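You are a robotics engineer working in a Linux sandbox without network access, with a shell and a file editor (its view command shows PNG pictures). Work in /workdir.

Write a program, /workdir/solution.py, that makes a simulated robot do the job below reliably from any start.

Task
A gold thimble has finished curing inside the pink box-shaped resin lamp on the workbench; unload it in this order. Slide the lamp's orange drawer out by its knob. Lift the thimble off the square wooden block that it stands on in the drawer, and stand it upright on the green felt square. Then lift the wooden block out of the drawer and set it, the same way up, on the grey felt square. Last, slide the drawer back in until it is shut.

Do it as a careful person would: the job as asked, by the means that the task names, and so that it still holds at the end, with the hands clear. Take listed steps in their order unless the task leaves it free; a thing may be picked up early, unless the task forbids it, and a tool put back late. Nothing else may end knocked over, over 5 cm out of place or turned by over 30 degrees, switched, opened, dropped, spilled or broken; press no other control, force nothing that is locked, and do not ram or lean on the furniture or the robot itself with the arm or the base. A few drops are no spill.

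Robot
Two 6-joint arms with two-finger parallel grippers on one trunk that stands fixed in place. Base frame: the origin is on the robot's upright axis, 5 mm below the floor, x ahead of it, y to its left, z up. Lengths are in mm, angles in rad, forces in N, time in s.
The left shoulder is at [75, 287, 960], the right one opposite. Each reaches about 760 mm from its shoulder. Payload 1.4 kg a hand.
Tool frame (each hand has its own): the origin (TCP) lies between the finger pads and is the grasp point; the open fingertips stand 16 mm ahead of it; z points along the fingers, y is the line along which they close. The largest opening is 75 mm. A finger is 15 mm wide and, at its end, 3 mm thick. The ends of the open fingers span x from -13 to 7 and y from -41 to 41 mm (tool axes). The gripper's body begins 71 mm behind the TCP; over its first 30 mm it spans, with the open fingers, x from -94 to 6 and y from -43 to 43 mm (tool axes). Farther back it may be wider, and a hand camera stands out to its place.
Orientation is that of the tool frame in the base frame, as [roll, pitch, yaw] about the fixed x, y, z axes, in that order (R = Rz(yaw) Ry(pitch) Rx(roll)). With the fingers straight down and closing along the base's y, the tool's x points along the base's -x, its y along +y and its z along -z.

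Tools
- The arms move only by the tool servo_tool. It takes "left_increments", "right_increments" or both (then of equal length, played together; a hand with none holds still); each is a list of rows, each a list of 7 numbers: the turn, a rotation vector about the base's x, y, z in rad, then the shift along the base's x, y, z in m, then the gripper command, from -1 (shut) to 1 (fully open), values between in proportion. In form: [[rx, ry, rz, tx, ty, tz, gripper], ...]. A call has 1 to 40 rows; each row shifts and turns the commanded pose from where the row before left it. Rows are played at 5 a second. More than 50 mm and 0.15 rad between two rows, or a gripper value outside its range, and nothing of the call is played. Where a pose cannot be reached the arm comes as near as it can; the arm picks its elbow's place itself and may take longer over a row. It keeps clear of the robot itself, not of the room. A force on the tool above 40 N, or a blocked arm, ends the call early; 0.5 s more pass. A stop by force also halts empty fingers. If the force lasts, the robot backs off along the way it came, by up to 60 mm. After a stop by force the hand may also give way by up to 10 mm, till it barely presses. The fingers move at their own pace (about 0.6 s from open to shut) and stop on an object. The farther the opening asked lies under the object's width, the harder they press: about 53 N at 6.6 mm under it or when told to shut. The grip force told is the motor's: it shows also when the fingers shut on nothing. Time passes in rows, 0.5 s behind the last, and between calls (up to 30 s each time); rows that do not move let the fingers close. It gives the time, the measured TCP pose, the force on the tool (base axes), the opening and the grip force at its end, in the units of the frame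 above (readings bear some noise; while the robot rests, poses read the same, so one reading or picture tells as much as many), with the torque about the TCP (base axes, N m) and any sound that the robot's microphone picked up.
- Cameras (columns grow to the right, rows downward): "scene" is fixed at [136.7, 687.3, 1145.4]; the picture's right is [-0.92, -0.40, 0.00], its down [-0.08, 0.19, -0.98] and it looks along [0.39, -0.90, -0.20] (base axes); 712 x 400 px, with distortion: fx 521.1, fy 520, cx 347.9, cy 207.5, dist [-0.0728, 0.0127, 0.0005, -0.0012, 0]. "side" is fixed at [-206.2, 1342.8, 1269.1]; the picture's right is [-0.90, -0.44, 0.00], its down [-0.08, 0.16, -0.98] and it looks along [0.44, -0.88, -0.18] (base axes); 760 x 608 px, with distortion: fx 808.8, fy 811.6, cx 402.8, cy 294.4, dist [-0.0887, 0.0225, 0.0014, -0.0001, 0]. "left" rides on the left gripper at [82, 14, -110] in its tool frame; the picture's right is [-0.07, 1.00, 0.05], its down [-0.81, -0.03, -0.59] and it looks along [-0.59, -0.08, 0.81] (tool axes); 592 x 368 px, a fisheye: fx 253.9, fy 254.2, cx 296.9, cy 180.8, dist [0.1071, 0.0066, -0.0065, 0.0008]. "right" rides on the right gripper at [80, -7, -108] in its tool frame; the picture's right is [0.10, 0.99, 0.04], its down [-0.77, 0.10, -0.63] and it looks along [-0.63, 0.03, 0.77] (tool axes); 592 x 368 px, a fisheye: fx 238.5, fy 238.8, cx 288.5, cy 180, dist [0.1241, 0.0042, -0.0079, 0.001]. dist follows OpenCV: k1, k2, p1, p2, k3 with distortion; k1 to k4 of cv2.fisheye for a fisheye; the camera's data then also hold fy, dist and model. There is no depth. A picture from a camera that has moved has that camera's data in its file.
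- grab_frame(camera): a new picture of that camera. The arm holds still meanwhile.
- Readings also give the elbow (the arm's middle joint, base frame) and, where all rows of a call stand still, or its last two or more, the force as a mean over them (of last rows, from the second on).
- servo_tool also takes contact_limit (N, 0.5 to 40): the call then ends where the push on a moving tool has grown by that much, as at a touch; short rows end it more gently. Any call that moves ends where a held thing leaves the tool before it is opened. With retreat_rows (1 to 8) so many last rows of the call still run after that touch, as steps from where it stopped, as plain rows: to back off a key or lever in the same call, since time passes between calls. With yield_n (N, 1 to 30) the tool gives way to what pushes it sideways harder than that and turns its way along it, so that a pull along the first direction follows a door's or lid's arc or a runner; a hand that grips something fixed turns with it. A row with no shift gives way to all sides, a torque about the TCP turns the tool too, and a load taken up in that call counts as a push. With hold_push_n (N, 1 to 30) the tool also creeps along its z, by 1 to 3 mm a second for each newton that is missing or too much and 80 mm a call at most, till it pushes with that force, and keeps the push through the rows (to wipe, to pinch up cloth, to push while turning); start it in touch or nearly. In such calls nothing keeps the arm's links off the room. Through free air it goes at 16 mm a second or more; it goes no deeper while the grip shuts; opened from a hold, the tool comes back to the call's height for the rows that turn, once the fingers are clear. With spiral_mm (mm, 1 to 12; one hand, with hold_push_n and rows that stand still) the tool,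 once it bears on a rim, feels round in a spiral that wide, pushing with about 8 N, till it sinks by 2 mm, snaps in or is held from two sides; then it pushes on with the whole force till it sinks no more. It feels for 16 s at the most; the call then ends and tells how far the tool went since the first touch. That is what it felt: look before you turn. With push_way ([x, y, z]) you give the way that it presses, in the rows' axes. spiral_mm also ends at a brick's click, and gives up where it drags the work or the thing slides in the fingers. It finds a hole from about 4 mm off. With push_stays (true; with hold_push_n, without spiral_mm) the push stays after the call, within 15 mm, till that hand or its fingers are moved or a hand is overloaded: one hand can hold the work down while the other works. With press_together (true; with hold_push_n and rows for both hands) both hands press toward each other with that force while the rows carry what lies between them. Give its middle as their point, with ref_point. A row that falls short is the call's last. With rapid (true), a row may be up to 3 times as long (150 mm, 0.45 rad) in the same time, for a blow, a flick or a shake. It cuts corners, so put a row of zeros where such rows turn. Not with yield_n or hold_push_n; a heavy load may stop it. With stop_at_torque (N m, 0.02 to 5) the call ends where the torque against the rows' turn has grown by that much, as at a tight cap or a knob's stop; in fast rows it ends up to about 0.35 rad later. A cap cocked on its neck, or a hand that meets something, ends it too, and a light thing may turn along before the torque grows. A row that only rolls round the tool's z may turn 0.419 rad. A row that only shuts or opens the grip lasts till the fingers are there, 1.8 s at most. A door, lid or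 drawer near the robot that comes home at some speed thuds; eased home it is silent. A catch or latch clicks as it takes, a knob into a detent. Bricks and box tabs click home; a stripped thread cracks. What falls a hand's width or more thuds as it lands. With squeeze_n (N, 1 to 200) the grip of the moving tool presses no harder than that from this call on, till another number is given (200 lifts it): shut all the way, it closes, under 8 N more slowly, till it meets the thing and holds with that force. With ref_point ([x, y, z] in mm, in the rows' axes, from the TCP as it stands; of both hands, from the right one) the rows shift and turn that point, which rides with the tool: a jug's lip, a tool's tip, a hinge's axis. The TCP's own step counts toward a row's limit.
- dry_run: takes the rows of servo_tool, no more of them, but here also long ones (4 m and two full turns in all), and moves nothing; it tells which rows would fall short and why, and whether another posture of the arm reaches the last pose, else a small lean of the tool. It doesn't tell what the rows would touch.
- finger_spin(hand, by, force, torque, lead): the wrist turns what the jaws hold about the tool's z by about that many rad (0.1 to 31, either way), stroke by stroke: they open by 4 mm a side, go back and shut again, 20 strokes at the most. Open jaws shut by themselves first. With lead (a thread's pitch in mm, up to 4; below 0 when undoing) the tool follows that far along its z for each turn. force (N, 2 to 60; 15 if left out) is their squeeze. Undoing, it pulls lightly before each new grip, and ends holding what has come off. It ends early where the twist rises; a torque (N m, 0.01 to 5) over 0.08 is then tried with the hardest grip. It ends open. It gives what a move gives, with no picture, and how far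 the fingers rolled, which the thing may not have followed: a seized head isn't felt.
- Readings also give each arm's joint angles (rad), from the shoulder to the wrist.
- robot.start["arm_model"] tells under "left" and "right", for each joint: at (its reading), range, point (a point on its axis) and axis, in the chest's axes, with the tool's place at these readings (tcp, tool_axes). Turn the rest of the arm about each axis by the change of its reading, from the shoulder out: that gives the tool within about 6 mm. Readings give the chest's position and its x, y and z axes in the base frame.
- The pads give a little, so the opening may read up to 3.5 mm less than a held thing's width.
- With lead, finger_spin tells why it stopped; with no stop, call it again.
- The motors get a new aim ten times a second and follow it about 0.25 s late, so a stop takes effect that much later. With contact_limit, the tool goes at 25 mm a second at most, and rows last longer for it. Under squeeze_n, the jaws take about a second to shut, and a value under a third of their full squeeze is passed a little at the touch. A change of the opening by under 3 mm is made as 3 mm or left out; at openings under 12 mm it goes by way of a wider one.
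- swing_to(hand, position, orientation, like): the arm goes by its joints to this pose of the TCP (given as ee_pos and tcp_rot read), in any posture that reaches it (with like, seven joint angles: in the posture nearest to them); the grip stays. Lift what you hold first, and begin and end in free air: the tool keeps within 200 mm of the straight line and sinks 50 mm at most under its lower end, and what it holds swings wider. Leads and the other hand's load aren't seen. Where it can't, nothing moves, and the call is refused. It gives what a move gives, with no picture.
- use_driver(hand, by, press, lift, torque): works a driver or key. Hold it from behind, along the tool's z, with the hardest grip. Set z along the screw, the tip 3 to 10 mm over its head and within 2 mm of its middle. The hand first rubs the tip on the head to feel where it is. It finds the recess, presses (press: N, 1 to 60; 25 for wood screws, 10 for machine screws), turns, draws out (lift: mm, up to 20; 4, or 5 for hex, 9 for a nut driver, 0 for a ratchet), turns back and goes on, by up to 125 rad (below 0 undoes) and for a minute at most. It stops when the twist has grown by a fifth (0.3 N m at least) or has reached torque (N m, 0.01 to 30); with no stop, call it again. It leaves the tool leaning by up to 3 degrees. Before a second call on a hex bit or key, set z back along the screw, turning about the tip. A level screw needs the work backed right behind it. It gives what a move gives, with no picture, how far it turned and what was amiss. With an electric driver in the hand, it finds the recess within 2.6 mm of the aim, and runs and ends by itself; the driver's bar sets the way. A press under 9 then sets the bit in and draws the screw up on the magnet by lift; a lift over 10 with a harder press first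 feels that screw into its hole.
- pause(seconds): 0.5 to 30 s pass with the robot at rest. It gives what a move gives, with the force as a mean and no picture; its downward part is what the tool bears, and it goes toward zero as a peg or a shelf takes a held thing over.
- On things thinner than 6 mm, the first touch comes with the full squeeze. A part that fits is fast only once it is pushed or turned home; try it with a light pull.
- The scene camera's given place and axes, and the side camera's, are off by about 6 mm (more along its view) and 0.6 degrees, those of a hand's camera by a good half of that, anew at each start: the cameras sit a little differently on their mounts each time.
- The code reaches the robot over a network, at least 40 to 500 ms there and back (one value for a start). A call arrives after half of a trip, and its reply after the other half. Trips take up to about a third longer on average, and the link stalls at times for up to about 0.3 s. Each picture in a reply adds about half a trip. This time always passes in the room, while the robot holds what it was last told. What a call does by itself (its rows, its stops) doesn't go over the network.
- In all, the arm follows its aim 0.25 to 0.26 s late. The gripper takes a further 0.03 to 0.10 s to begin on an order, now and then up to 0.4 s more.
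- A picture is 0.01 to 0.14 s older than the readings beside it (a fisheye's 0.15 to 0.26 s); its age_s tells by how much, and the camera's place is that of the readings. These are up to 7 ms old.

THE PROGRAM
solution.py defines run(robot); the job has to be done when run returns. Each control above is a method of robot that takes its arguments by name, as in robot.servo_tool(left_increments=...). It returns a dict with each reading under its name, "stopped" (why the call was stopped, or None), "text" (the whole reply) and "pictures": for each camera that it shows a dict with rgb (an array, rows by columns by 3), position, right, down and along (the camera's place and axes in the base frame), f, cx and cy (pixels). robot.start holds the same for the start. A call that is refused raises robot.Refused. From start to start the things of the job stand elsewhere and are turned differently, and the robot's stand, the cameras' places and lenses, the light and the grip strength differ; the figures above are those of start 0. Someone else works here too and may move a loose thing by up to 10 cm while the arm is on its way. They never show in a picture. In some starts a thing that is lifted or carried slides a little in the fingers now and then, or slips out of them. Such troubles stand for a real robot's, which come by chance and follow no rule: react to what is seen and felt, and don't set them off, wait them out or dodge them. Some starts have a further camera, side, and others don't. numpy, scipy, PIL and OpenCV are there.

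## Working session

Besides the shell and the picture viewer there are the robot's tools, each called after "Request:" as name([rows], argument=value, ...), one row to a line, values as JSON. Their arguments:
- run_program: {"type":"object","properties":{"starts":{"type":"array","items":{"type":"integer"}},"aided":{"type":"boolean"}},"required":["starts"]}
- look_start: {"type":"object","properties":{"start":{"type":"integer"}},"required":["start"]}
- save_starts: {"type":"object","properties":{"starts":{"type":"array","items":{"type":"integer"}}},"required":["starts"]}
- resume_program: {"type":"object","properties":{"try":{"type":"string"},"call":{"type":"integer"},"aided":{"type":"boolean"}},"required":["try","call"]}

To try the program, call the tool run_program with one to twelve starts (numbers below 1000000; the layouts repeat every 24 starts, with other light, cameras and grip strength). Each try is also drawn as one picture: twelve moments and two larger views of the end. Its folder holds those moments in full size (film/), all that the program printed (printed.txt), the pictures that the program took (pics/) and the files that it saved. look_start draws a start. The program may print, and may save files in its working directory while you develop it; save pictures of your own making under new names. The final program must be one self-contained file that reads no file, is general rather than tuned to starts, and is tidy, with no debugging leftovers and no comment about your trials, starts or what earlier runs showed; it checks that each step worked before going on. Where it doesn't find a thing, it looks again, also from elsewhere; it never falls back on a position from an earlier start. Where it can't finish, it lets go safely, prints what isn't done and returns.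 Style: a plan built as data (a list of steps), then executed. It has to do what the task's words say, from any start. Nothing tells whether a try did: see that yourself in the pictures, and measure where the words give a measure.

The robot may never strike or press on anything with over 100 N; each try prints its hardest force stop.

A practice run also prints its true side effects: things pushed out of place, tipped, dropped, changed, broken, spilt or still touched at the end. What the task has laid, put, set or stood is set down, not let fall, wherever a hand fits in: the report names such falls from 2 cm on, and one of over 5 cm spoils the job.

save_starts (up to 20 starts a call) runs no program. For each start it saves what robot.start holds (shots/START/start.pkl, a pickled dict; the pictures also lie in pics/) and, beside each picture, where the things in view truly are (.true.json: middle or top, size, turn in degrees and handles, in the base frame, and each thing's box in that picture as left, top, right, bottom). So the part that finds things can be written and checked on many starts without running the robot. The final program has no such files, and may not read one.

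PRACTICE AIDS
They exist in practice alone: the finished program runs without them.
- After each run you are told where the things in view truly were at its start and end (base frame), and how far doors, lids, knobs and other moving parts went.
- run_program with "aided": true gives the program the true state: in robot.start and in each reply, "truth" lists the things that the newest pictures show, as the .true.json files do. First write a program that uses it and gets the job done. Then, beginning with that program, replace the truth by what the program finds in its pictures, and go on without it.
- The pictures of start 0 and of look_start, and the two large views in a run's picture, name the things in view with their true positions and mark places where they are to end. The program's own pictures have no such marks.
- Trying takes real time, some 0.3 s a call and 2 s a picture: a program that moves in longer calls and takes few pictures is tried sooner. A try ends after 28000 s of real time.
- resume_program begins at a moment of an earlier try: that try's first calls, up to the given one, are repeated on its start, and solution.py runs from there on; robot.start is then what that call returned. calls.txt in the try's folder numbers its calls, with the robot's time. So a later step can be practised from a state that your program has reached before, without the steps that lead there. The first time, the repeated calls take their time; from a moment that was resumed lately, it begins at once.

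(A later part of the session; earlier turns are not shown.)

View /workdir/runs/030_start3000/film.png

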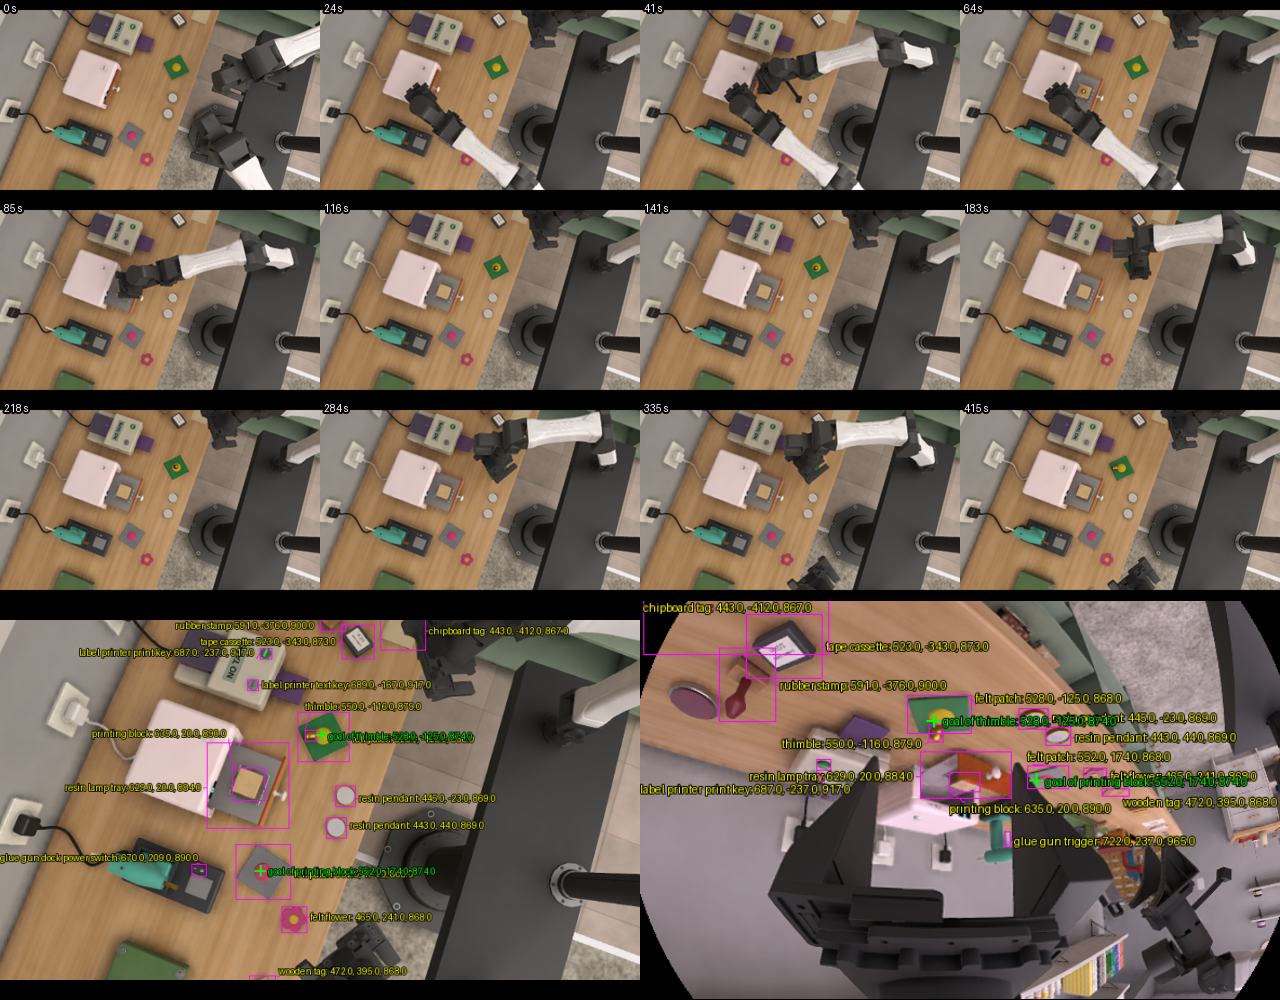

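```bash
cd /workdir && cat src/60_job.py
```

```text
# ---------------------------------------------------------------- the steps

# Places for the left hand to look from, mirrored for the right: position, pitch, yaw.
LOOKOUTS = [((380, 240, 1050), 30, -35), ((400, 200, 1050), 45, -20), ((330, 170, 1050), 18, -10)]
OUT_OF_THE_WAY = ((370, 390, 1050), 25, 10)
SAFE_HEIGHT, VIEW_HEIGHT = 135, 170    # over the bench: of the hands, of a searching camera
STEADY_FORCE = 18                      # N
BENDING = [0.5, 1, 1, 3, 2, 1]         # degrees by which a load may put the joints off their readings
LIFT = 34                              # mm by which a thing is raised off its place
SHUT = 1.5                             # mm of opening under which the drawer counts as shut
ATTEMPTS = 6


class Job:
    """The steps of the job. Each checks its outcome and raises Failed if it did not come about."""

    def __init__(self, robot):
        readings = dict(robot.start)
        self.left, self.right = Arm(robot, "left", readings), Arm(robot, "right", readings)
        self.scene = Scene(robot, {"left": self.left, "right": self.right})
        self.rested_at, self.taken_at = None, {}

    # moving

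    def hand(self, arm):
        return self.scene.pose(arm.name)

    def joints_near(self, arm, goal):
        """Joint readings for a pose, with the fingers raised as far as it takes to reach there."""
        hinge = unit(np.cross(goal.position - arm.shoulder, Z))
        for lean in range(0, 51, 2):
            leaning = Pose(goal.position, turn(hinge * lean * DEG) @ goal.axes)
            joints = self.scene.joints_for(arm, leaning, elbow_bend=0.42)
            if joints is not None:
                return joints
        raise Failed(f"the {arm.name} hand cannot reach there")

    def go(self, arm, *goals, stride=25):
        arm.move([self.joints_near(arm, goal) for goal in goals], stride)

    def settle(self, arm, goal):
        """Go the last millimetres, and again if the joints stick short of the pose or slip past it."""
        self.go(arm, goal, stride=4)
        for beyond in (0, 6):
            miss = goal.position - self.hand(arm).position
            if np.linalg.norm(miss) > 3:
                self.go(arm, goal.moved(miss.clip(-beyond, beyond)), stride=4)

    def park(self, arm, place=LOOKOUTS[0]):
        """Raise a hand clear of everything and take it to one of its waiting places."""
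        (x, y, z), pitch, yaw = place
        start, goal = self.hand(arm), Pose((x, y * arm.side, z), hand_axes(pitch, yaw * arm.side))
        rise = max(0, self.scene.belief["bench"][0] + SAFE_HEIGHT - start.position[2])
        if arm.name not in self.scene.carrier.values():
            arm.asked_opening = WIDE_OPEN
        self.go(arm, start.moved(Z * rise - X * rise / 4), goal, stride=30)
        arm.trim(self.joints_near(arm, goal))

    def approach(self, arm, name, goal, standoffs):
        """Come up to a pose in a thing's frame, looking again from each stand-off (back, up)."""
        scene = self.scene
        for back, up in standoffs:
            for _ in range(3):
                aim = scene.pose(name) @ goal
                self.go(arm, stand_off(aim, back, up), stride=20)
                self.see(arm, name, "drawer", "lamp", FELTS.get(name))
                if name in FELTS and name not in scene.found:
                    raise Failed(f"the {name} has not been seen yet")
                if np.linalg.norm((scene.pose(name) @ goal).position - aim.position) < 25:
                    break
                if (back, up) != standoffs[0]:
                    raise Failed(f"the {name} has moved")
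        aim, start = scene.pose(name) @ goal, self.hand(arm)
        self.go(arm, aim.toward(start, min(0.5, 8 / np.linalg.norm(aim.position - start.position))), stride=7)
        scene.look(arm)
        if np.linalg.norm((scene.pose(name) @ goal).position - self.hand(arm).position) > 20:
            raise Failed(f"the hand did not get to the {name}")
        self.settle(arm, scene.pose(name) @ goal)

    def holding(self, arm, name):
        low, high = GRIPS[name]["widths"]
        return low < arm.read("grip_width") < high

    def check_hold(self, arm, name):
        if not self.holding(arm, name):
            raise Failed(f"the {name} is not between the fingers")

    def close_on(self, arm, name):
        arm.grip(0, squeeze_n=GRIPS[name]["squeeze"])
        if abs(arm.read("grip_width") - NEST_RIM_WIDTH) < 5:
            arm.grip(WIDE_OPEN)
            self.settle(arm, self.hand(arm).moved(Z * 8))
            arm.grip(0)
        self.check_hold(arm, name)

    # looking

    def see(self, arm, *names):
        """Take a picture, which has to show at least one of these things."""
        if self.scene.look(arm).sighted.isdisjoint(names):
            raise Failed(f"the {names[0]} is not to be seen")

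    def survey(self, *needed):
        """Look from the free hands, from one place after another, till these things have been seen."""
        missing = set(needed)
        for lookout in LOOKOUTS:
            for arm in (self.left, self.right):
                if arm.name not in self.scene.carrier.values():
                    self.park(arm, lookout)
                    missing -= self.scene.look(arm).sighted
                    if lookout is not LOOKOUTS[0]:
                        self.park(arm)
            if not missing:
                return
        raise Failed("not found: " + ", ".join(sorted(missing)))

    def nearer_arm(self, spot):
        return min(self.scene.arms.values(), key=lambda arm: np.linalg.norm(spot - arm.shoulder))

    def look_down(self, arm, spot, swing):
        """Look at a spot from as low over it as there is room for the hand and a clear view for its camera."""
        scene, solids, outward = self.scene, Solids(self.scene), (spot - arm.shoulder) * (X + Y)
        foot = arm.shoulder * (X + Y) + unit(outward) * np.clip(np.linalg.norm(outward) - 20, 280, 560)
        axes = hand_axes(15, heading(outward) + swing)
        for height in solids.bench + np.arange(90, 170, 10):
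            pose = scene.pose(arm.name, joints=self.joints_near(arm, Pose(foot + Z * height, axes)))
            crowded = solids.crowding(arm, pose.moved(-10 * Z), 100, [])[0]
            if not crowded and (pose @ arm.camera_place)[2] > solids.bench + VIEW_HEIGHT:
                break
        self.go(arm, pose)
        return scene.look(arm)

    def examine(self, name, spot):
        """Look round a spot from three sides; if the thing shows from all of them, note how it lies."""
        scene, arm, votes = self.scene, self.nearer_arm(spot), []
        for swing, radius in ((0, 50), (-40, 15), (40, 15)):
            scores, poses = zip(*self.look_down(arm, spot, swing).guesses(name, spot, radius))
            if max(scores) < 0.75 * CLEARLY_SEEN[name]:
                break
            votes.append(scores)
            spot = poses[np.argmax(scores)].position
        self.park(arm)
        if len(votes) < 3 or np.mean(votes, 0).max() < CLEARLY_SEEN[name]:
            return False
        pose = poses[np.mean(votes, 0).argmax()]
        scene.put(name, scene.landing(name, pose.position, -Z, 0)[1], pose, [5, 5, 2, 2, 2, 10])
        scene.found.add(name)
        scene.lost.discard(name)
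        return True

    def search(self, name):
        """Find a lost thing: where it was last, or else wherever the lookouts show something like it."""
        self.scene.lost.add(name)
        last = self.scene.pose(name).position
        if self.examine(name, last):
            return
        for lookout, arm in product(LOOKOUTS, (self.left, self.right)):
            self.park(arm, lookout)
            score, pose = max(self.scene.look(arm).guesses(name, last, 130), key=lambda guess: guess[0])
            self.park(arm)
            if score > 0.75 * CLEARLY_SEEN[name] and self.examine(name, pose.position):
                return
        raise Failed(f"the {name} is not to be found")

    # the drawer

    def steady_lamp(self):
        """Hold the lamp down with the left hand, since it stands loose."""
        scene, arm = self.scene, self.left
        arm.asked_opening = 0
        self.approach(arm, "lamp", plan_rest(scene, arm), [(80, 45), (10, 16)])
        height = arm.pose().position[2]
        arm.press(-Z * 2)
        if arm.pose().position[2] < height - 12:
            raise Failed("the hand does not rest on the lamp")
        arm.press(-Z * STEADY_FORCE)
        scene.loosen("left joints", BENDING)
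        scene.look(arm)
        self.rested_at = scene.relative(arm.name, "lamp").position

    def take_knob(self, opening, present):
        """Get a grasp on the knob that suits the way to this opening."""
        arm, grasp = self.right, plan_knob_grasp(self.scene, self.right, opening, present)
        if grasp is not present:
            if present:
                self.let_go(arm)
            arm.asked_opening = GRIPS["knob"]["opening"]
            self.approach(arm, "drawer", grasp, [(60, 60), (22, 22)])
            self.close_on(arm, "knob")
        return grasp

    def stroke(self, length, stride):
        """Draw the held knob out by about this much; gives how far the drawer is seen to have gone."""
        scene, arm = self.scene, self.right
        slide, hand, lamp = scene.slide, self.hand(arm), scene.pose("lamp")
        arm.play([arm.command.moved(-length * lamp.axes[:, 0])], stride)
        drawn = (hand.position - self.hand(arm).position) @ lamp.axes[:, 0]
        scene.belief = scene.belief.reset("slide", slide + drawn, abs(drawn) / 2 + 1)
        scene.loosen("lamp", [abs(drawn) / 2, 3, 2])
        self.see(arm, "drawer")
        scene.look(self.left)
        self.check_hold(arm, "knob")
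        if np.linalg.norm(scene.relative(self.left.name, "lamp").position - self.rested_at) > 20:
            raise Failed("the lamp goes along with the drawer")
        return np.sign(length) * (scene.slide - slide)

    def slide_to(self, opening):
        """Slide the drawer to an opening, or to its outer stop if that comes a little sooner."""
        sense = np.sign(opening - self.scene.slide)
        for longest in [25] + [40] * 9:
            way = sense * (opening - self.scene.slide)
            if way < 2:
                return
            gone = self.stroke(sense * np.clip(way if way < 22 else way - 10, 4, longest), stride=6)
            if sense > 0 and self.scene.slide > opening - (12 if gone < 2 else 3):
                return
        raise Failed("the drawer does not slide")

    def ease_home(self):
        """Push the drawer in, slowly at the end, till it goes no farther."""
        self.slide_to(min(6, self.scene.slide))
        for _ in range(4):
            gone = self.stroke(-4 - max(self.scene.slide, 0), stride=0.6)
            if self.scene.slide < -0.5 or gone < 0.7 and self.scene.slide < SHUT:
                return

    def slide_drawer(self, *openings):
        """Take the knob and slide the drawer to these openings while the other hand steadies the lamp."""
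        scene, arm, grasp = self.scene, self.right, None
        self.steady_lamp()
        for opening in openings:
            grasp = self.take_knob(opening, grasp)
            if opening > 0:
                self.slide_to(opening)
            else:
                self.ease_home()
        self.let_go(arm)
        self.park(arm)
        self.let_go(self.left)
        scene.loosen("slide", 4)
        scene.loosen("lamp", [4, 3, 1])
        scene.look(self.left)
        self.park(self.left)
        scene.look(self.left)

    def open_drawer(self):
        self.slide_drawer(FULLY_OUT, plan_opening(self.scene, FELTS))
        if self.scene.slide < JUST_OUT - 6:
            raise Failed("the drawer is not out")

    def shut_drawer(self):
        self.slide_drawer(min(HALF_OUT, self.scene.slide), 0)
        if self.scene.slide > SHUT:
            raise Failed("the drawer is not shut")

    # the thimble and the block

    def pick(self, name):
        """Grasp a thing and lift it."""
        scene = self.scene
        arm, grasp = plan_grasp(scene, name)
        self.park(self.right if arm is self.left else self.left, OUT_OF_THE_WAY)
        arm.asked_opening = GRIPS[name]["opening"]
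        height = (scene.pose(name) @ grasp).position[2] - scene.belief["bench"][0]
        self.go(arm, stand_off(scene.pose(name) @ grasp, 40, SAFE_HEIGHT + 10 - height))
        try:
            self.approach(arm, name, grasp, [(40, 75), (10, 36)])
            self.close_on(arm, name)
        except Failed:
            scene.lost.add(name)
            raise
        scene.put(name, arm.name, scene.pose(name), [2, 2, 2, 4, 4, 4])
        self.taken_at[name] = self.hand(arm)
        self.go(arm, self.hand(arm).moved(Z * LIFT), stride=10)
        self.check_hold(arm, name)
        scene.look(arm)

    def place(self, name):
        """Carry the held thing to its felt, set it down there and draw the hand back."""
        scene, felt = self.scene, FELTS[name]
        arm = scene.arms[scene.carrier[name]]
        opening = min(WIDE_OPEN, arm.read("grip_width") + 14)
        for up, from_afar in ((LIFT + 4, True), (25, False), (-3, False)):
            aim, goal = scene.pose(felt).position, plan_set_down(scene, arm, name, opening, from_afar).moved(Z * up)
            if from_afar:
                self.go(arm, *plan_route(scene, arm, name, goal), stride=14)
            else:
                self.go(arm, goal, stride=6)
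            self.check_hold(arm, name)
            if felt not in scene.look(arm).sighted and up > 0:
                self.survey(felt)
            if np.linalg.norm(scene.pose(felt).position - aim) > 15:
                raise Failed(f"the {felt} has moved")
        arm.grip(opening)
        scene.put(name, "bench", scene.pose(name), [4, 4, 2, 4, 4, 4])
        self.go(arm, self.hand(arm).moved(Z * 40 - X * 8), stride=8)
        if name not in scene.look(arm).sighted or not self.on_felt(name):
            scene.lost.add(name)
        self.park(arm)
        scene.look(arm)

    def on_felt(self, name):
        pose = self.scene.relative(name, FELTS[name])
        return abs(pose.position[:2]).max() < 32 and pose.position[2] < 14 and pose.axes[2, 2] > np.cos(15 * DEG)

    def transfer(self, name):
        """Take a thing from wherever it is to its felt."""
        scene = self.scene
        if name in scene.lost:
            self.search(name)
        if scene.carrier[name] not in scene.arms:
            opening = plan_opening(scene, [name])
            if scene.slide > opening + 6 or scene.carrier[name] == "drawer" and scene.slide < JUST_OUT - 8:
                self.slide_drawer(opening)
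            self.pick(name)
        self.place(name)
        if name in scene.lost:
            self.search(name)
        if not self.on_felt(name):
            raise Failed(f"the {name} does not stand on the {FELTS[name]}")

    def centre(self, name):
        """If the open drawer kept a thing off its felt's middle, push the drawer half in and move the thing there."""
        scene = self.scene
        if name in scene.lost or np.linalg.norm(scene.relative(name, FELTS[name]).position - Z * PATCH[1][2]) > 15:
            if scene.slide > HALF_OUT + 10:
                self.slide_drawer(HALF_OUT)
            self.transfer(name)

    def confirm(self, name):
        """See that a thing still stands on its felt, and put it back if not."""
        scene = self.scene
        if scene.carrier[name] not in scene.arms:
            arm = self.nearer_arm(scene.pose(name).position)
            sighted = self.look_down(arm, scene.pose(name).position, 0).sighted
            self.park(arm)
            if name not in sighted or not self.on_felt(name):
                self.search(name)
        if not self.on_felt(name):
            self.transfer(name)

    def confirm_way_up(self):
        """See that the block's top, which bears stains of resin, is still its top."""
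        scene = self.scene
        arm = self.nearer_arm(scene.pose("block").position)
        view = self.look_down(arm, scene.pose("block").position, 0)
        self.park(arm)
        top = view.camera(scene.belief).inverse() @ scene.pose("block") @ Pose(Z * BLOCK[1][2])
        if "block" not in view.sighted or not view.picture.stained(top):
            raise Failed("the block's stained face is not seen on top")

    # after trouble

    def let_go(self, arm):
        """Take a hand off whatever it presses on or grips."""
        if arm.resting_joints is not None:
            arm.press(np.zeros(3))
            self.scene.loosen(f"{arm.name} joints", BENDING)
        elif arm.asked_opening == 0:
            arm.grip(arm.read("grip_width") + 19)
        self.go(arm, stand_off(self.hand(arm), 15, 35), stride=10)

    def withdraw(self, arm, keep):
        """Get a hand clear. What it still holds is kept aloft, or else put back where it was taken."""
        scene = self.scene
        for name in [name for name in scene.carrier if scene.carrier[name] == arm.name]:
            arm.grip(0)
            if self.holding(arm, name):
                rise = scene.belief["bench"][0] + ALOFT - scene.pose(name).position[2]
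                self.go(arm, self.hand(arm).moved(Z * rise), stride=10)
                if keep:
                    return
                self.go(arm, self.taken_at[name].moved(Z * 70), self.taken_at[name], stride=8)
            scene.put(name, "bench", scene.pose(name), 1)
            scene.lost.add(name)
        if self.hand(arm).position[2] < scene.belief["bench"][0] + SAFE_HEIGHT:
            self.let_go(arm)
        self.park(arm)
        scene.loosen("slide", 5)
        scene.look(arm)


PLAN = [
    ("find the lamp and the felts", Job.survey, ("drawer", "green felt", "grey felt")),
    ("slide the drawer out", Job.open_drawer, ()),
    ("stand the thimble on the green felt", Job.transfer, ("thimble",)),
    ("set the block on the grey felt", Job.transfer, ("block",)),
    ("see that the block does not overhang its felt", Job.centre, ("block",)),
    ("slide the drawer shut", Job.shut_drawer, ()),
    ("see that the thimble still stands on its felt", Job.confirm, ("thimble",)),
    ("see that the block is still on its felt", Job.confirm, ("block",)),
    ("see that the block is the same way up", Job.confirm_way_up, ()),
]


def succeeds(robot, words, step, *arguments):
    try:
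        step(*arguments)
    except (Failed, robot.Refused) as trouble:
        print(f"Trouble with '{words}': {trouble}")
        return False
    return True


def run(robot):
    job = Job(robot)
    for index, (words, step, arguments) in enumerate(PLAN):
        for attempt in range(1, ATTEMPTS + 1):
            if succeeds(robot, words, step, job, *arguments):
                print(f"Done: {words}")
                break
            for arm in (job.right, job.left):
                succeeds(robot, f"get the {arm.name} hand clear", job.withdraw, arm, attempt < ATTEMPTS)
        else:
            print("Not done: " + "; ".join(entry[0] for entry in PLAN[index:]))
            return
```

```bash
cd /workdir && cat sh2.py && cat src/40_scene.py
```

```text
# sh2.py RUN idx.. : overlays of logged looks -> m.png
import sys,glob,pickle
from mont import mont
for f in sorted(glob.glob('src/[1-4]*.py'))+['ovl.py']:exec(compile(open(f).read(),f,'exec'))
ims=[];raw='raw' in sys.argv
for a in sys.argv[1:]:
    if '_' in a:run=a;L=pickle.load(open(f'runs/{a}/log.pkl','rb'))[1]
    elif a!='raw':
        c,d,F=L[int(a)];FITS.clear()
        for n,parts,senses,pts,o in([] if raw else F):
            s=Shape(pts);s.parts,s.senses=parts,senses;FITS.append((n,s,pts,o))
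        ims.append(overlay(d,f'{run} L{a} {c}'))
mont(ims,2,w=900,h=560) if len(ims)<=4 else mont(ims,3,w=640,h=398)
# ---------------------------------------------------------------- where things are

PIXEL = 1 / 250    # rad
SUPPORTS = [("block", BLOCK), ("drawer", TRAY), ("green felt", PATCH), ("grey felt", PATCH), ("bench", BENCH)]
CLEARLY_SEEN = {"thimble": 0.55, "block": 0.3}
THIMBLE_POSTURES = [np.eye(3)] + [turn(Z * yaw * DEG) @ turn(Y * LYING_TILT * DEG) for yaw in range(0, 360, 20)]


class Belief:
    """A Gaussian over named groups of numbers (mm and degrees)."""

    def __init__(self, slots, mean, spread):
        self.slots, self.mean, self.spread = slots, mean, spread

    @classmethod
    def of(cls, deviations):
        ends = np.cumsum([len(values) for values in deviations.values()])
        slots = dict(zip(deviations, np.split(np.arange(ends[-1]), ends[:-1])))
        return cls(slots, np.zeros(ends[-1]), np.diag(np.concatenate(list(deviations.values())) ** 2.0))

    def __getitem__(self, name):
        return self.mean[self.slots[name]]

    def deviations(self, name):
        return np.sqrt(np.diag(self.spread)[self.slots[name]])

    def at(self, mean):
        return Belief(self.slots, mean, self.spread)

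    def reset(self, name, values, deviations):
        """This belief with one group set anew."""
        slot, mean, spread = self.slots[name], self.mean.copy(), self.spread.copy()
        spread[slot] = spread[:, slot] = 0
        mean[slot], spread[slot, slot] = values, np.square(deviations)
        return Belief(self.slots, mean, spread)

    def loosened(self, name, deviations):
        """This belief with one group less certain."""
        slot, spread = self.slots[name], self.spread.copy()
        spread[slot, slot] += np.square(deviations)
        return Belief(self.slots, self.mean, spread)


def edge_misses(shape, points, slopes, outline):
    """Pair outline points with a shape's edges: their offsets and distances in pixels, and the offsets' slopes."""
    first, second = shape.edges(points)
    rays, outward = outline[:, 0], outline[:, 1]
    normals = np.cross(points[first], points[second])
    lengths = np.linalg.norm(normals, axis=1) + 1e-9
    normals /= lengths[:, None]
    offsets = rays @ normals.T
    beyond = np.maximum(rays @ np.cross(unit(points[first]), normals).T,
                        rays @ np.cross(normals, unit(points[second])).T).clip(0)
    gaps, skew = np.hypot(offsets, beyond) / PIXEL, 1 - outward @ normals.T
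    edge = (gaps + 60 * (skew - 0.15).clip(0)).argmin(1)
    pairs = np.arange(len(rays)), edge
    rows = (np.einsum("spc,pc->ps", slopes[:, first[edge]], np.cross(points[second[edge]], rays))
            + np.einsum("spc,pc->ps", slopes[:, second[edge]], np.cross(rays, points[first[edge]])))
    return offsets[pairs] / PIXEL, gaps[pairs], rows / lengths[edge, None] / PIXEL


def fit(prior, groups, shape, seen, outline):
    """Kalman update that lays a shape on an outline. `seen` gives its points in the camera's axes for a belief.

    Returns the new belief, how many outline points agree with it, and how surprising it is.
    """
    free = np.concatenate([prior.slots[name] for name in groups])
    firmness = np.linalg.inv(prior.spread[np.ix_(free, free)])
    carry = prior.spread[:, free] @ firmness
    change = np.zeros(len(free))
    for tolerances in ((30, 20), (12, 8, 5), (4, 3, 2), (1.5, 1.5, 1.5)):
        base, mean = change, prior.mean + carry @ change
        points = seen(prior.at(mean))
        slopes = np.array([(seen(prior.at(mean + 0.01 * nudge)) - points) / 0.01 for nudge in np.eye(len(mean))[free]])
        for tolerance in tolerances:
            offsets, gaps, rows = edge_misses(shape, points + np.tensordot(change - base, slopes, 1), slopes, outline)
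            weights = 1 / (1 + (gaps / tolerance) ** 2) ** 2 / (tolerance * max(1.5, len(outline) / 50))
            total = firmness + rows.T @ (rows * weights[:, None])
            change = change - np.linalg.solve(total, firmness @ change + rows.T @ (weights * offsets))
    spread = prior.spread + carry @ (np.linalg.inv(total) - prior.spread[np.ix_(free, free)]) @ carry.T
    belief = Belief(prior.slots, prior.mean + carry @ change, (spread + spread.T) / 2)
    return belief, int((gaps < 1.3).sum()), change @ firmness @ change


class Scene:
    """Where the things are, and how far each hand and its camera are off their readings."""

    PLAY = [0.12, 0.12, 0.12, 0.25, 0.35, 0.35]
    ANYWHERE = [150, 150, 40]

    def __init__(self, robot, arms):
        self.robot, self.arms = robot, arms
        deviations = {"bench": [40], "lamp": self.ANYWHERE, "slide": [1], "green felt": self.ANYWHERE,
                      "grey felt": self.ANYWHERE, "block": [2, 2, 0.5, 0.1, 0.1, 2],
                      "thimble": [6, 6, 0.5, 0.1, 0.1, 0.1], "thimble size": [6, 6]}
        for name in arms:
            deviations.update({f"{name} joints": [1, 2.5, 2.5, 2.5, 2.5, 3.5], f"{name} sag": [1, 1, 1],
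                               f"{name} play": self.PLAY, f"{name} mount": [3, 2.5, 3, 0.35, 0.35, 0.35]})
        self.belief = Belief.of(deviations)
        self.belief.mean[self.belief.slots["bench"]] = robot.start["chest position"][2] - 100
        self.carrier = {"thimble": "drawer", "block": "drawer"}
        self.seat = {"thimble": Pose(NEST + Z * BLOCK[1][2]), "block": Pose(NEST)}
        self.found, self.lost = set(), set()
        self.looked_from = {name: arm.joints() for name, arm in arms.items()}

    @property
    def slide(self):
        return self.belief["slide"][0]

    def joint_error(self, arm, joints, belief):
        points = arm.chain.links(joints)[1]
        levers = np.linalg.norm((points[5] - points[1:4])[:, :2], axis=1) / 300
        sag = np.r_[0, belief[f"{arm.name} sag"] * levers, 0, 0]
        return (belief[f"{arm.name} joints"] + belief[f"{arm.name} play"] + sag) * DEG

    def joints_for(self, arm, goal, elbow_bend):
        """What the joints have to read for the hand to be truly at a pose; None if that is too near their limits."""
        true, reached = arm.chain.solve(goal)
        joints = true - self.joint_error(arm, true - self.joint_error(arm, true, self.belief), self.belief)
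        spare = np.minimum(joints - arm.chain.limits[0], arm.chain.limits[1] - joints).min()
        return joints if reached and joints[2] > elbow_bend and spare > elbow_bend - 0.38 else None

    def pose(self, name, belief=None, joints=None):
        """The frame of a thing or a hand."""
        belief = belief or self.belief
        if name in self.arms:
            arm = self.arms[name]
            joints = arm.joints() if joints is None else joints
            return arm.chain.pose(joints + self.joint_error(arm, joints, belief))
        if name == "bench":
            return Pose(Z * belief["bench"])
        if name == "drawer":
            return self.pose("lamp", belief) @ Pose(-X * belief["slide"])
        values = belief[name]
        if name in self.carrier:
            seat, carrier = self.seat[name], self.pose(self.carrier[name], belief, joints)
            return carrier @ Pose(seat.position + values[:3], turn(values[3:] * DEG) @ seat.axes)
        return Pose(np.r_[values[:2], belief["bench"]], turn(Z * values[2] * DEG))

    def relative(self, name, frame):
        return self.pose(frame).inverse() @ self.pose(name)

    def groups(self, name):
        """The groups of the belief that the frame of a thing or a hand hangs on."""
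        if name in self.arms:
            return [f"{name} {part}" for part in ("joints", "sag", "play", "mount")]
        if name in self.carrier:
            return [name, "thimble size"] + self.groups(self.carrier[name])
        return ["bench", "lamp", "slide"] if name == "drawer" else ["bench", name]

    def put(self, name, carrier, pose, deviations):
        """From now on the thing rides, at this pose, with a hand or the drawer, or rests on the bench."""
        self.carrier[name], self.seat[name] = carrier, self.pose(carrier).inverse() @ pose
        self.belief = self.belief.reset(name, 0, deviations)

    def loosen(self, name, deviations):
        self.belief = self.belief.loosened(name, deviations)

    def landing(self, name, origin, ray, height):
        """Where a ray meets the middle of a thing that rests on something, and what carries the thing there."""
        for support, (low, high) in SUPPORTS:
            frame = self.pose(support)
            spot = origin + ray * (frame.position[2] + high[2] + height - origin[2]) / min(ray[2], -1e-3)
            local = (frame.inverse() @ spot)[:2]
            if support != name and (local > low[:2]).all() and (local < high[:2]).all():
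                break
        return spot, "drawer" if "drawer" in (support, self.carrier.get(support)) else "bench"

    def look(self, arm):
        """Take a picture with a hand's camera and learn from it."""
        view = View(self, arm, Picture(self.robot.grab_frame(camera=arm.name)["pictures"][arm.name], arm.pose()))
        self.belief = self.belief.reset(f"{arm.name} play", 0, self.PLAY)
        self.loosen(f"{arm.name} joints", 0.3 * np.sqrt(abs(view.joints - self.looked_from[arm.name])))
        self.looked_from[arm.name] = view.joints
        for name in ("lamp", "green felt", "grey felt"):
            self.loosen(name, [0.7, 0.7, 0.2])
        for name, carrier in self.carrier.items():
            self.loosen(name, [1.5, 0.3, 1.5, 1, 3, 1] if carrier in self.arms else [0.5, 0.5, 0, 0, 0, 0.5])
        self.loosen("slide", 0.5)
        view.learn()
        self.found |= view.sighted
        return view


class View:
    """One picture's evidence about the scene."""

    def __init__(self, scene, arm, picture):
        self.scene, self.arm, self.picture, self.joints = scene, arm, picture, arm.joints()
        self.sighted = set()

    def mount(self, belief):
        error, mount = belief[f"{self.arm.name} mount"], self.picture.mount
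        return Pose(mount.position + error[:3], turn(error[3:] * DEG) @ mount.axes)

    def camera(self, belief):
        return self.scene.pose(self.arm.name, belief, self.joints) @ self.mount(belief)

    def seen(self, name, belief, points=None, pose=None):
        """Points of a thing in the camera's axes."""
        points = SHAPES[name].points if points is None else points
        if name == "thimble":
            points = points * (1 + belief["thimble size"][[0, 0, 1]] / 100)
        return self.camera(belief).inverse() @ (pose or self.scene.pose(name, belief, self.joints)) @ points

    def around(self, name, margin):
        """Mask of the picture within a margin (mm) of where a thing should be."""
        points = SHAPES[name].points
        box = corners(points.min(0) - margin, points.max(0) + margin)
        return self.picture.covered(self.seen(name, self.scene.belief, box))

    def match(self, name, outline, prior=None, least=20, share=0.5):
        """Take an outline for this thing if it fits, and learn from it."""
        if len(outline) < least:
            return False
        groups = dict.fromkeys(self.scene.groups(self.arm.name) + self.scene.groups(name))
        belief, agreeing, surprise = fit(prior or self.scene.belief, groups, SHAPES[name],
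                                         lambda belief: self.seen(name, belief), outline)
        good = agreeing >= max(least, share * len(outline)) and surprise < 45
        if good:
            self.scene.belief = belief
            self.sighted.add(name)
        return good

    def spot(self, outline, height):
        """Where an outline's middle is if it is at this height over the bench; None if that is out of the work area."""
        camera = self.camera(self.scene.belief)
        ray = camera.axes @ outline[:, 0].sum(0)
        if ray[2] < 0:
            spot = camera.position + ray * (self.scene.belief["bench"][0] + height - camera.position[2]) / ray[2]
            if 250 < spot[0] < 850 and abs(spot[1]) < 480:
                return spot
        return None

    def locate(self, name, group, outlines, height, share):
        """Find a thing that stands on the bench: where it was, or else wherever it is now."""
        scene, outlines = self.scene, list(outlines)
        if name in scene.found and any(self.match(name, outline) for outline in outlines):
            return True
        for outline in outlines:
            spot = self.spot(outline, height)
            if spot is not None:
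                start = scene.belief[group] + np.r_[(spot - scene.pose(name).position)[:2], 0]
                prior = scene.belief.reset(group, start, scene.ANYWHERE).loosened("slide", 10 * (name == "drawer"))
                if self.match(name, outline, prior, 26, share):
                    return True
        return False

    def learn_mount(self):
        """Correct the camera's place on the hand by the outline of the empty fingers."""
        opening = self.arm.read("grip_width")
        if opening < 30 or self.arm.asked_opening < 30:
            return
        shape, scene = fingers(opening), self.scene
        points = self.mount(scene.belief).inverse() @ shape.points
        near = grown(np.any([self.picture.covered(half) for half in np.split(points, 2)], 0), 14)
        outline = self.picture.outline(self.picture.dark, ~near, holes=True)
        if len(outline) > 60:
            belief, agreeing, surprise = fit(scene.belief, [f"{self.arm.name} mount"], shape,
                                             lambda belief: self.mount(belief).inverse() @ shape.points, outline)
            if agreeing > 90 and surprise < 45:
                scene.belief = belief

    def thimble_guesses(self, near, radius):
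        """For each posture of the thimble, how well it covers a gold patch near a place, and its pose there."""
        scene, picture, camera = self.scene, self.picture, self.camera(self.scene.belief)
        guesses = [(0, None)] * len(THIMBLE_POSTURES)
        for region in regions(picture.gold, 40):
            ray = camera.axes @ picture.rays(np.argwhere(region).mean(0)[::-1].copy())[0]
            middle = scene.landing("thimble", camera.position, ray, 9.5)[0]
            if np.linalg.norm(middle - near) > 3 * radius:
                continue
            for index, axes in enumerate(THIMBLE_POSTURES):
                pose = Pose(middle - 9.5 * axes[:, 2], axes)
                cover = picture.covered(self.seen("thimble", scene.belief, pose=pose))
                overlap = (cover & region).sum() / (cover | region).sum()
                if overlap > guesses[index][0]:
                    guesses[index] = overlap, pose
        return guesses

    def block_guess(self, pose, deviations, count):
        """How well the block's edges show at best near a pose, in front of the lamp, and its pose there."""
        to_camera, to_lamp = self.camera(self.scene.belief).inverse(), self.scene.pose("lamp").inverse()
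        random = np.random.default_rng(0)
        changes = random.normal(size=(count, 6)) * deviations
        for step in (4, 2.5, 1.5, 0.8, 0.4, 0):
            positions = pose.position + changes[:, :3]
            axes = Rotation.from_rotvec(changes[:, 3:] * DEG).as_matrix() @ pose.axes
            scores = self.picture.block_scores(to_camera @ positions, to_camera.axes @ axes)
            scores *= (to_lamp @ positions)[:, 0] < HOUSING[0][0]
            best = np.argsort(0.004 * ((changes / deviations) ** 2).sum(1) - scores)[:40]
            guess = scores[best[0]], Pose(positions[best[0]], axes[best[0]])
            changes = changes[best].repeat(20, 0) + random.normal(size=(800, 6)) * np.minimum(step, deviations / 2)
        return guess

    def guesses(self, name, near, radius):
        """(Score, pose) for each posture in which a lost thing may lie within about this radius of a place."""
        if name == "thimble":
            return self.thimble_guesses(near, radius)
        foot = self.scene.landing(name, near, -Z, 1)[0]
        return [self.block_guess(Pose(foot), np.array([radius, radius, min(radius / 15, 4), 2, 2, 90]), 400 * radius)]

    def learn_block(self, hidden):
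        deviations = np.hypot(self.scene.belief.deviations("block"), [2, 2, 1, 0.3, 0.3, 1])
        score, pose = self.block_guess(self.scene.pose("block"), deviations, 800)
        if score > CLEARLY_SEEN["block"]:
            region = self.picture.covered(self.seen("block", self.scene.belief, pose=pose))
            self.match("block", self.picture.outline(region, hidden), least=12)

    def learn(self):
        scene, picture = self.scene, self.picture
        self.learn_mount()
        self.locate("drawer", "lamp", picture.drawers(), KNOB[2], share=0.65)
        for name in ("green felt", "grey felt"):
            self.locate(name, name, picture.felts(name, self.around("block", 3)), PATCH[1][2], share=0.78)
        if "drawer" in self.sighted | scene.found:
            any(self.match("lamp", outline, least=12) for outline in picture.displays(self.around("lamp", 40)))
        hidden = picture.dark | grown(picture.orange, 3)
        in_the_open = ["bench"] + ["drawer"] * bool(scene.slide > 60)
        if scene.carrier["thimble"] in in_the_open + [self.arm.name] and "thimble" not in scene.lost:
            near = self.around("thimble", 8)
            for region in regions(picture.gold & near, 40, 1):
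                self.match("thimble", picture.outline(region, hidden | ~near, channels=[2]), least=12)
        if scene.carrier["block"] in in_the_open and "block" not in scene.lost:
            self.learn_block(hidden | self.around("thimble", 2))
```

```bash
cd /workdir && python3 -c "
from PIL import Image, ImageDraw
import sys
d='runs/030_start3000/pics/'
names=['060_right','062_right','065_right','070_right','073_right','075_right','078_right','081_right','084_right','086_right','089_right','091_right']
W,H=592,368
m=Image.new('RGB',(W*3,H*4))
for i,n in enumerate(names):
    im=Image.open(d+n+'.png').convert('RGB'); ImageDraw.Draw(im).text((5,5),n,fill=(255,255,0)); m.paste(im,(W*(i%3),H*(i//3)))
m.save('m.png')
"
```

```text
(no output)
```

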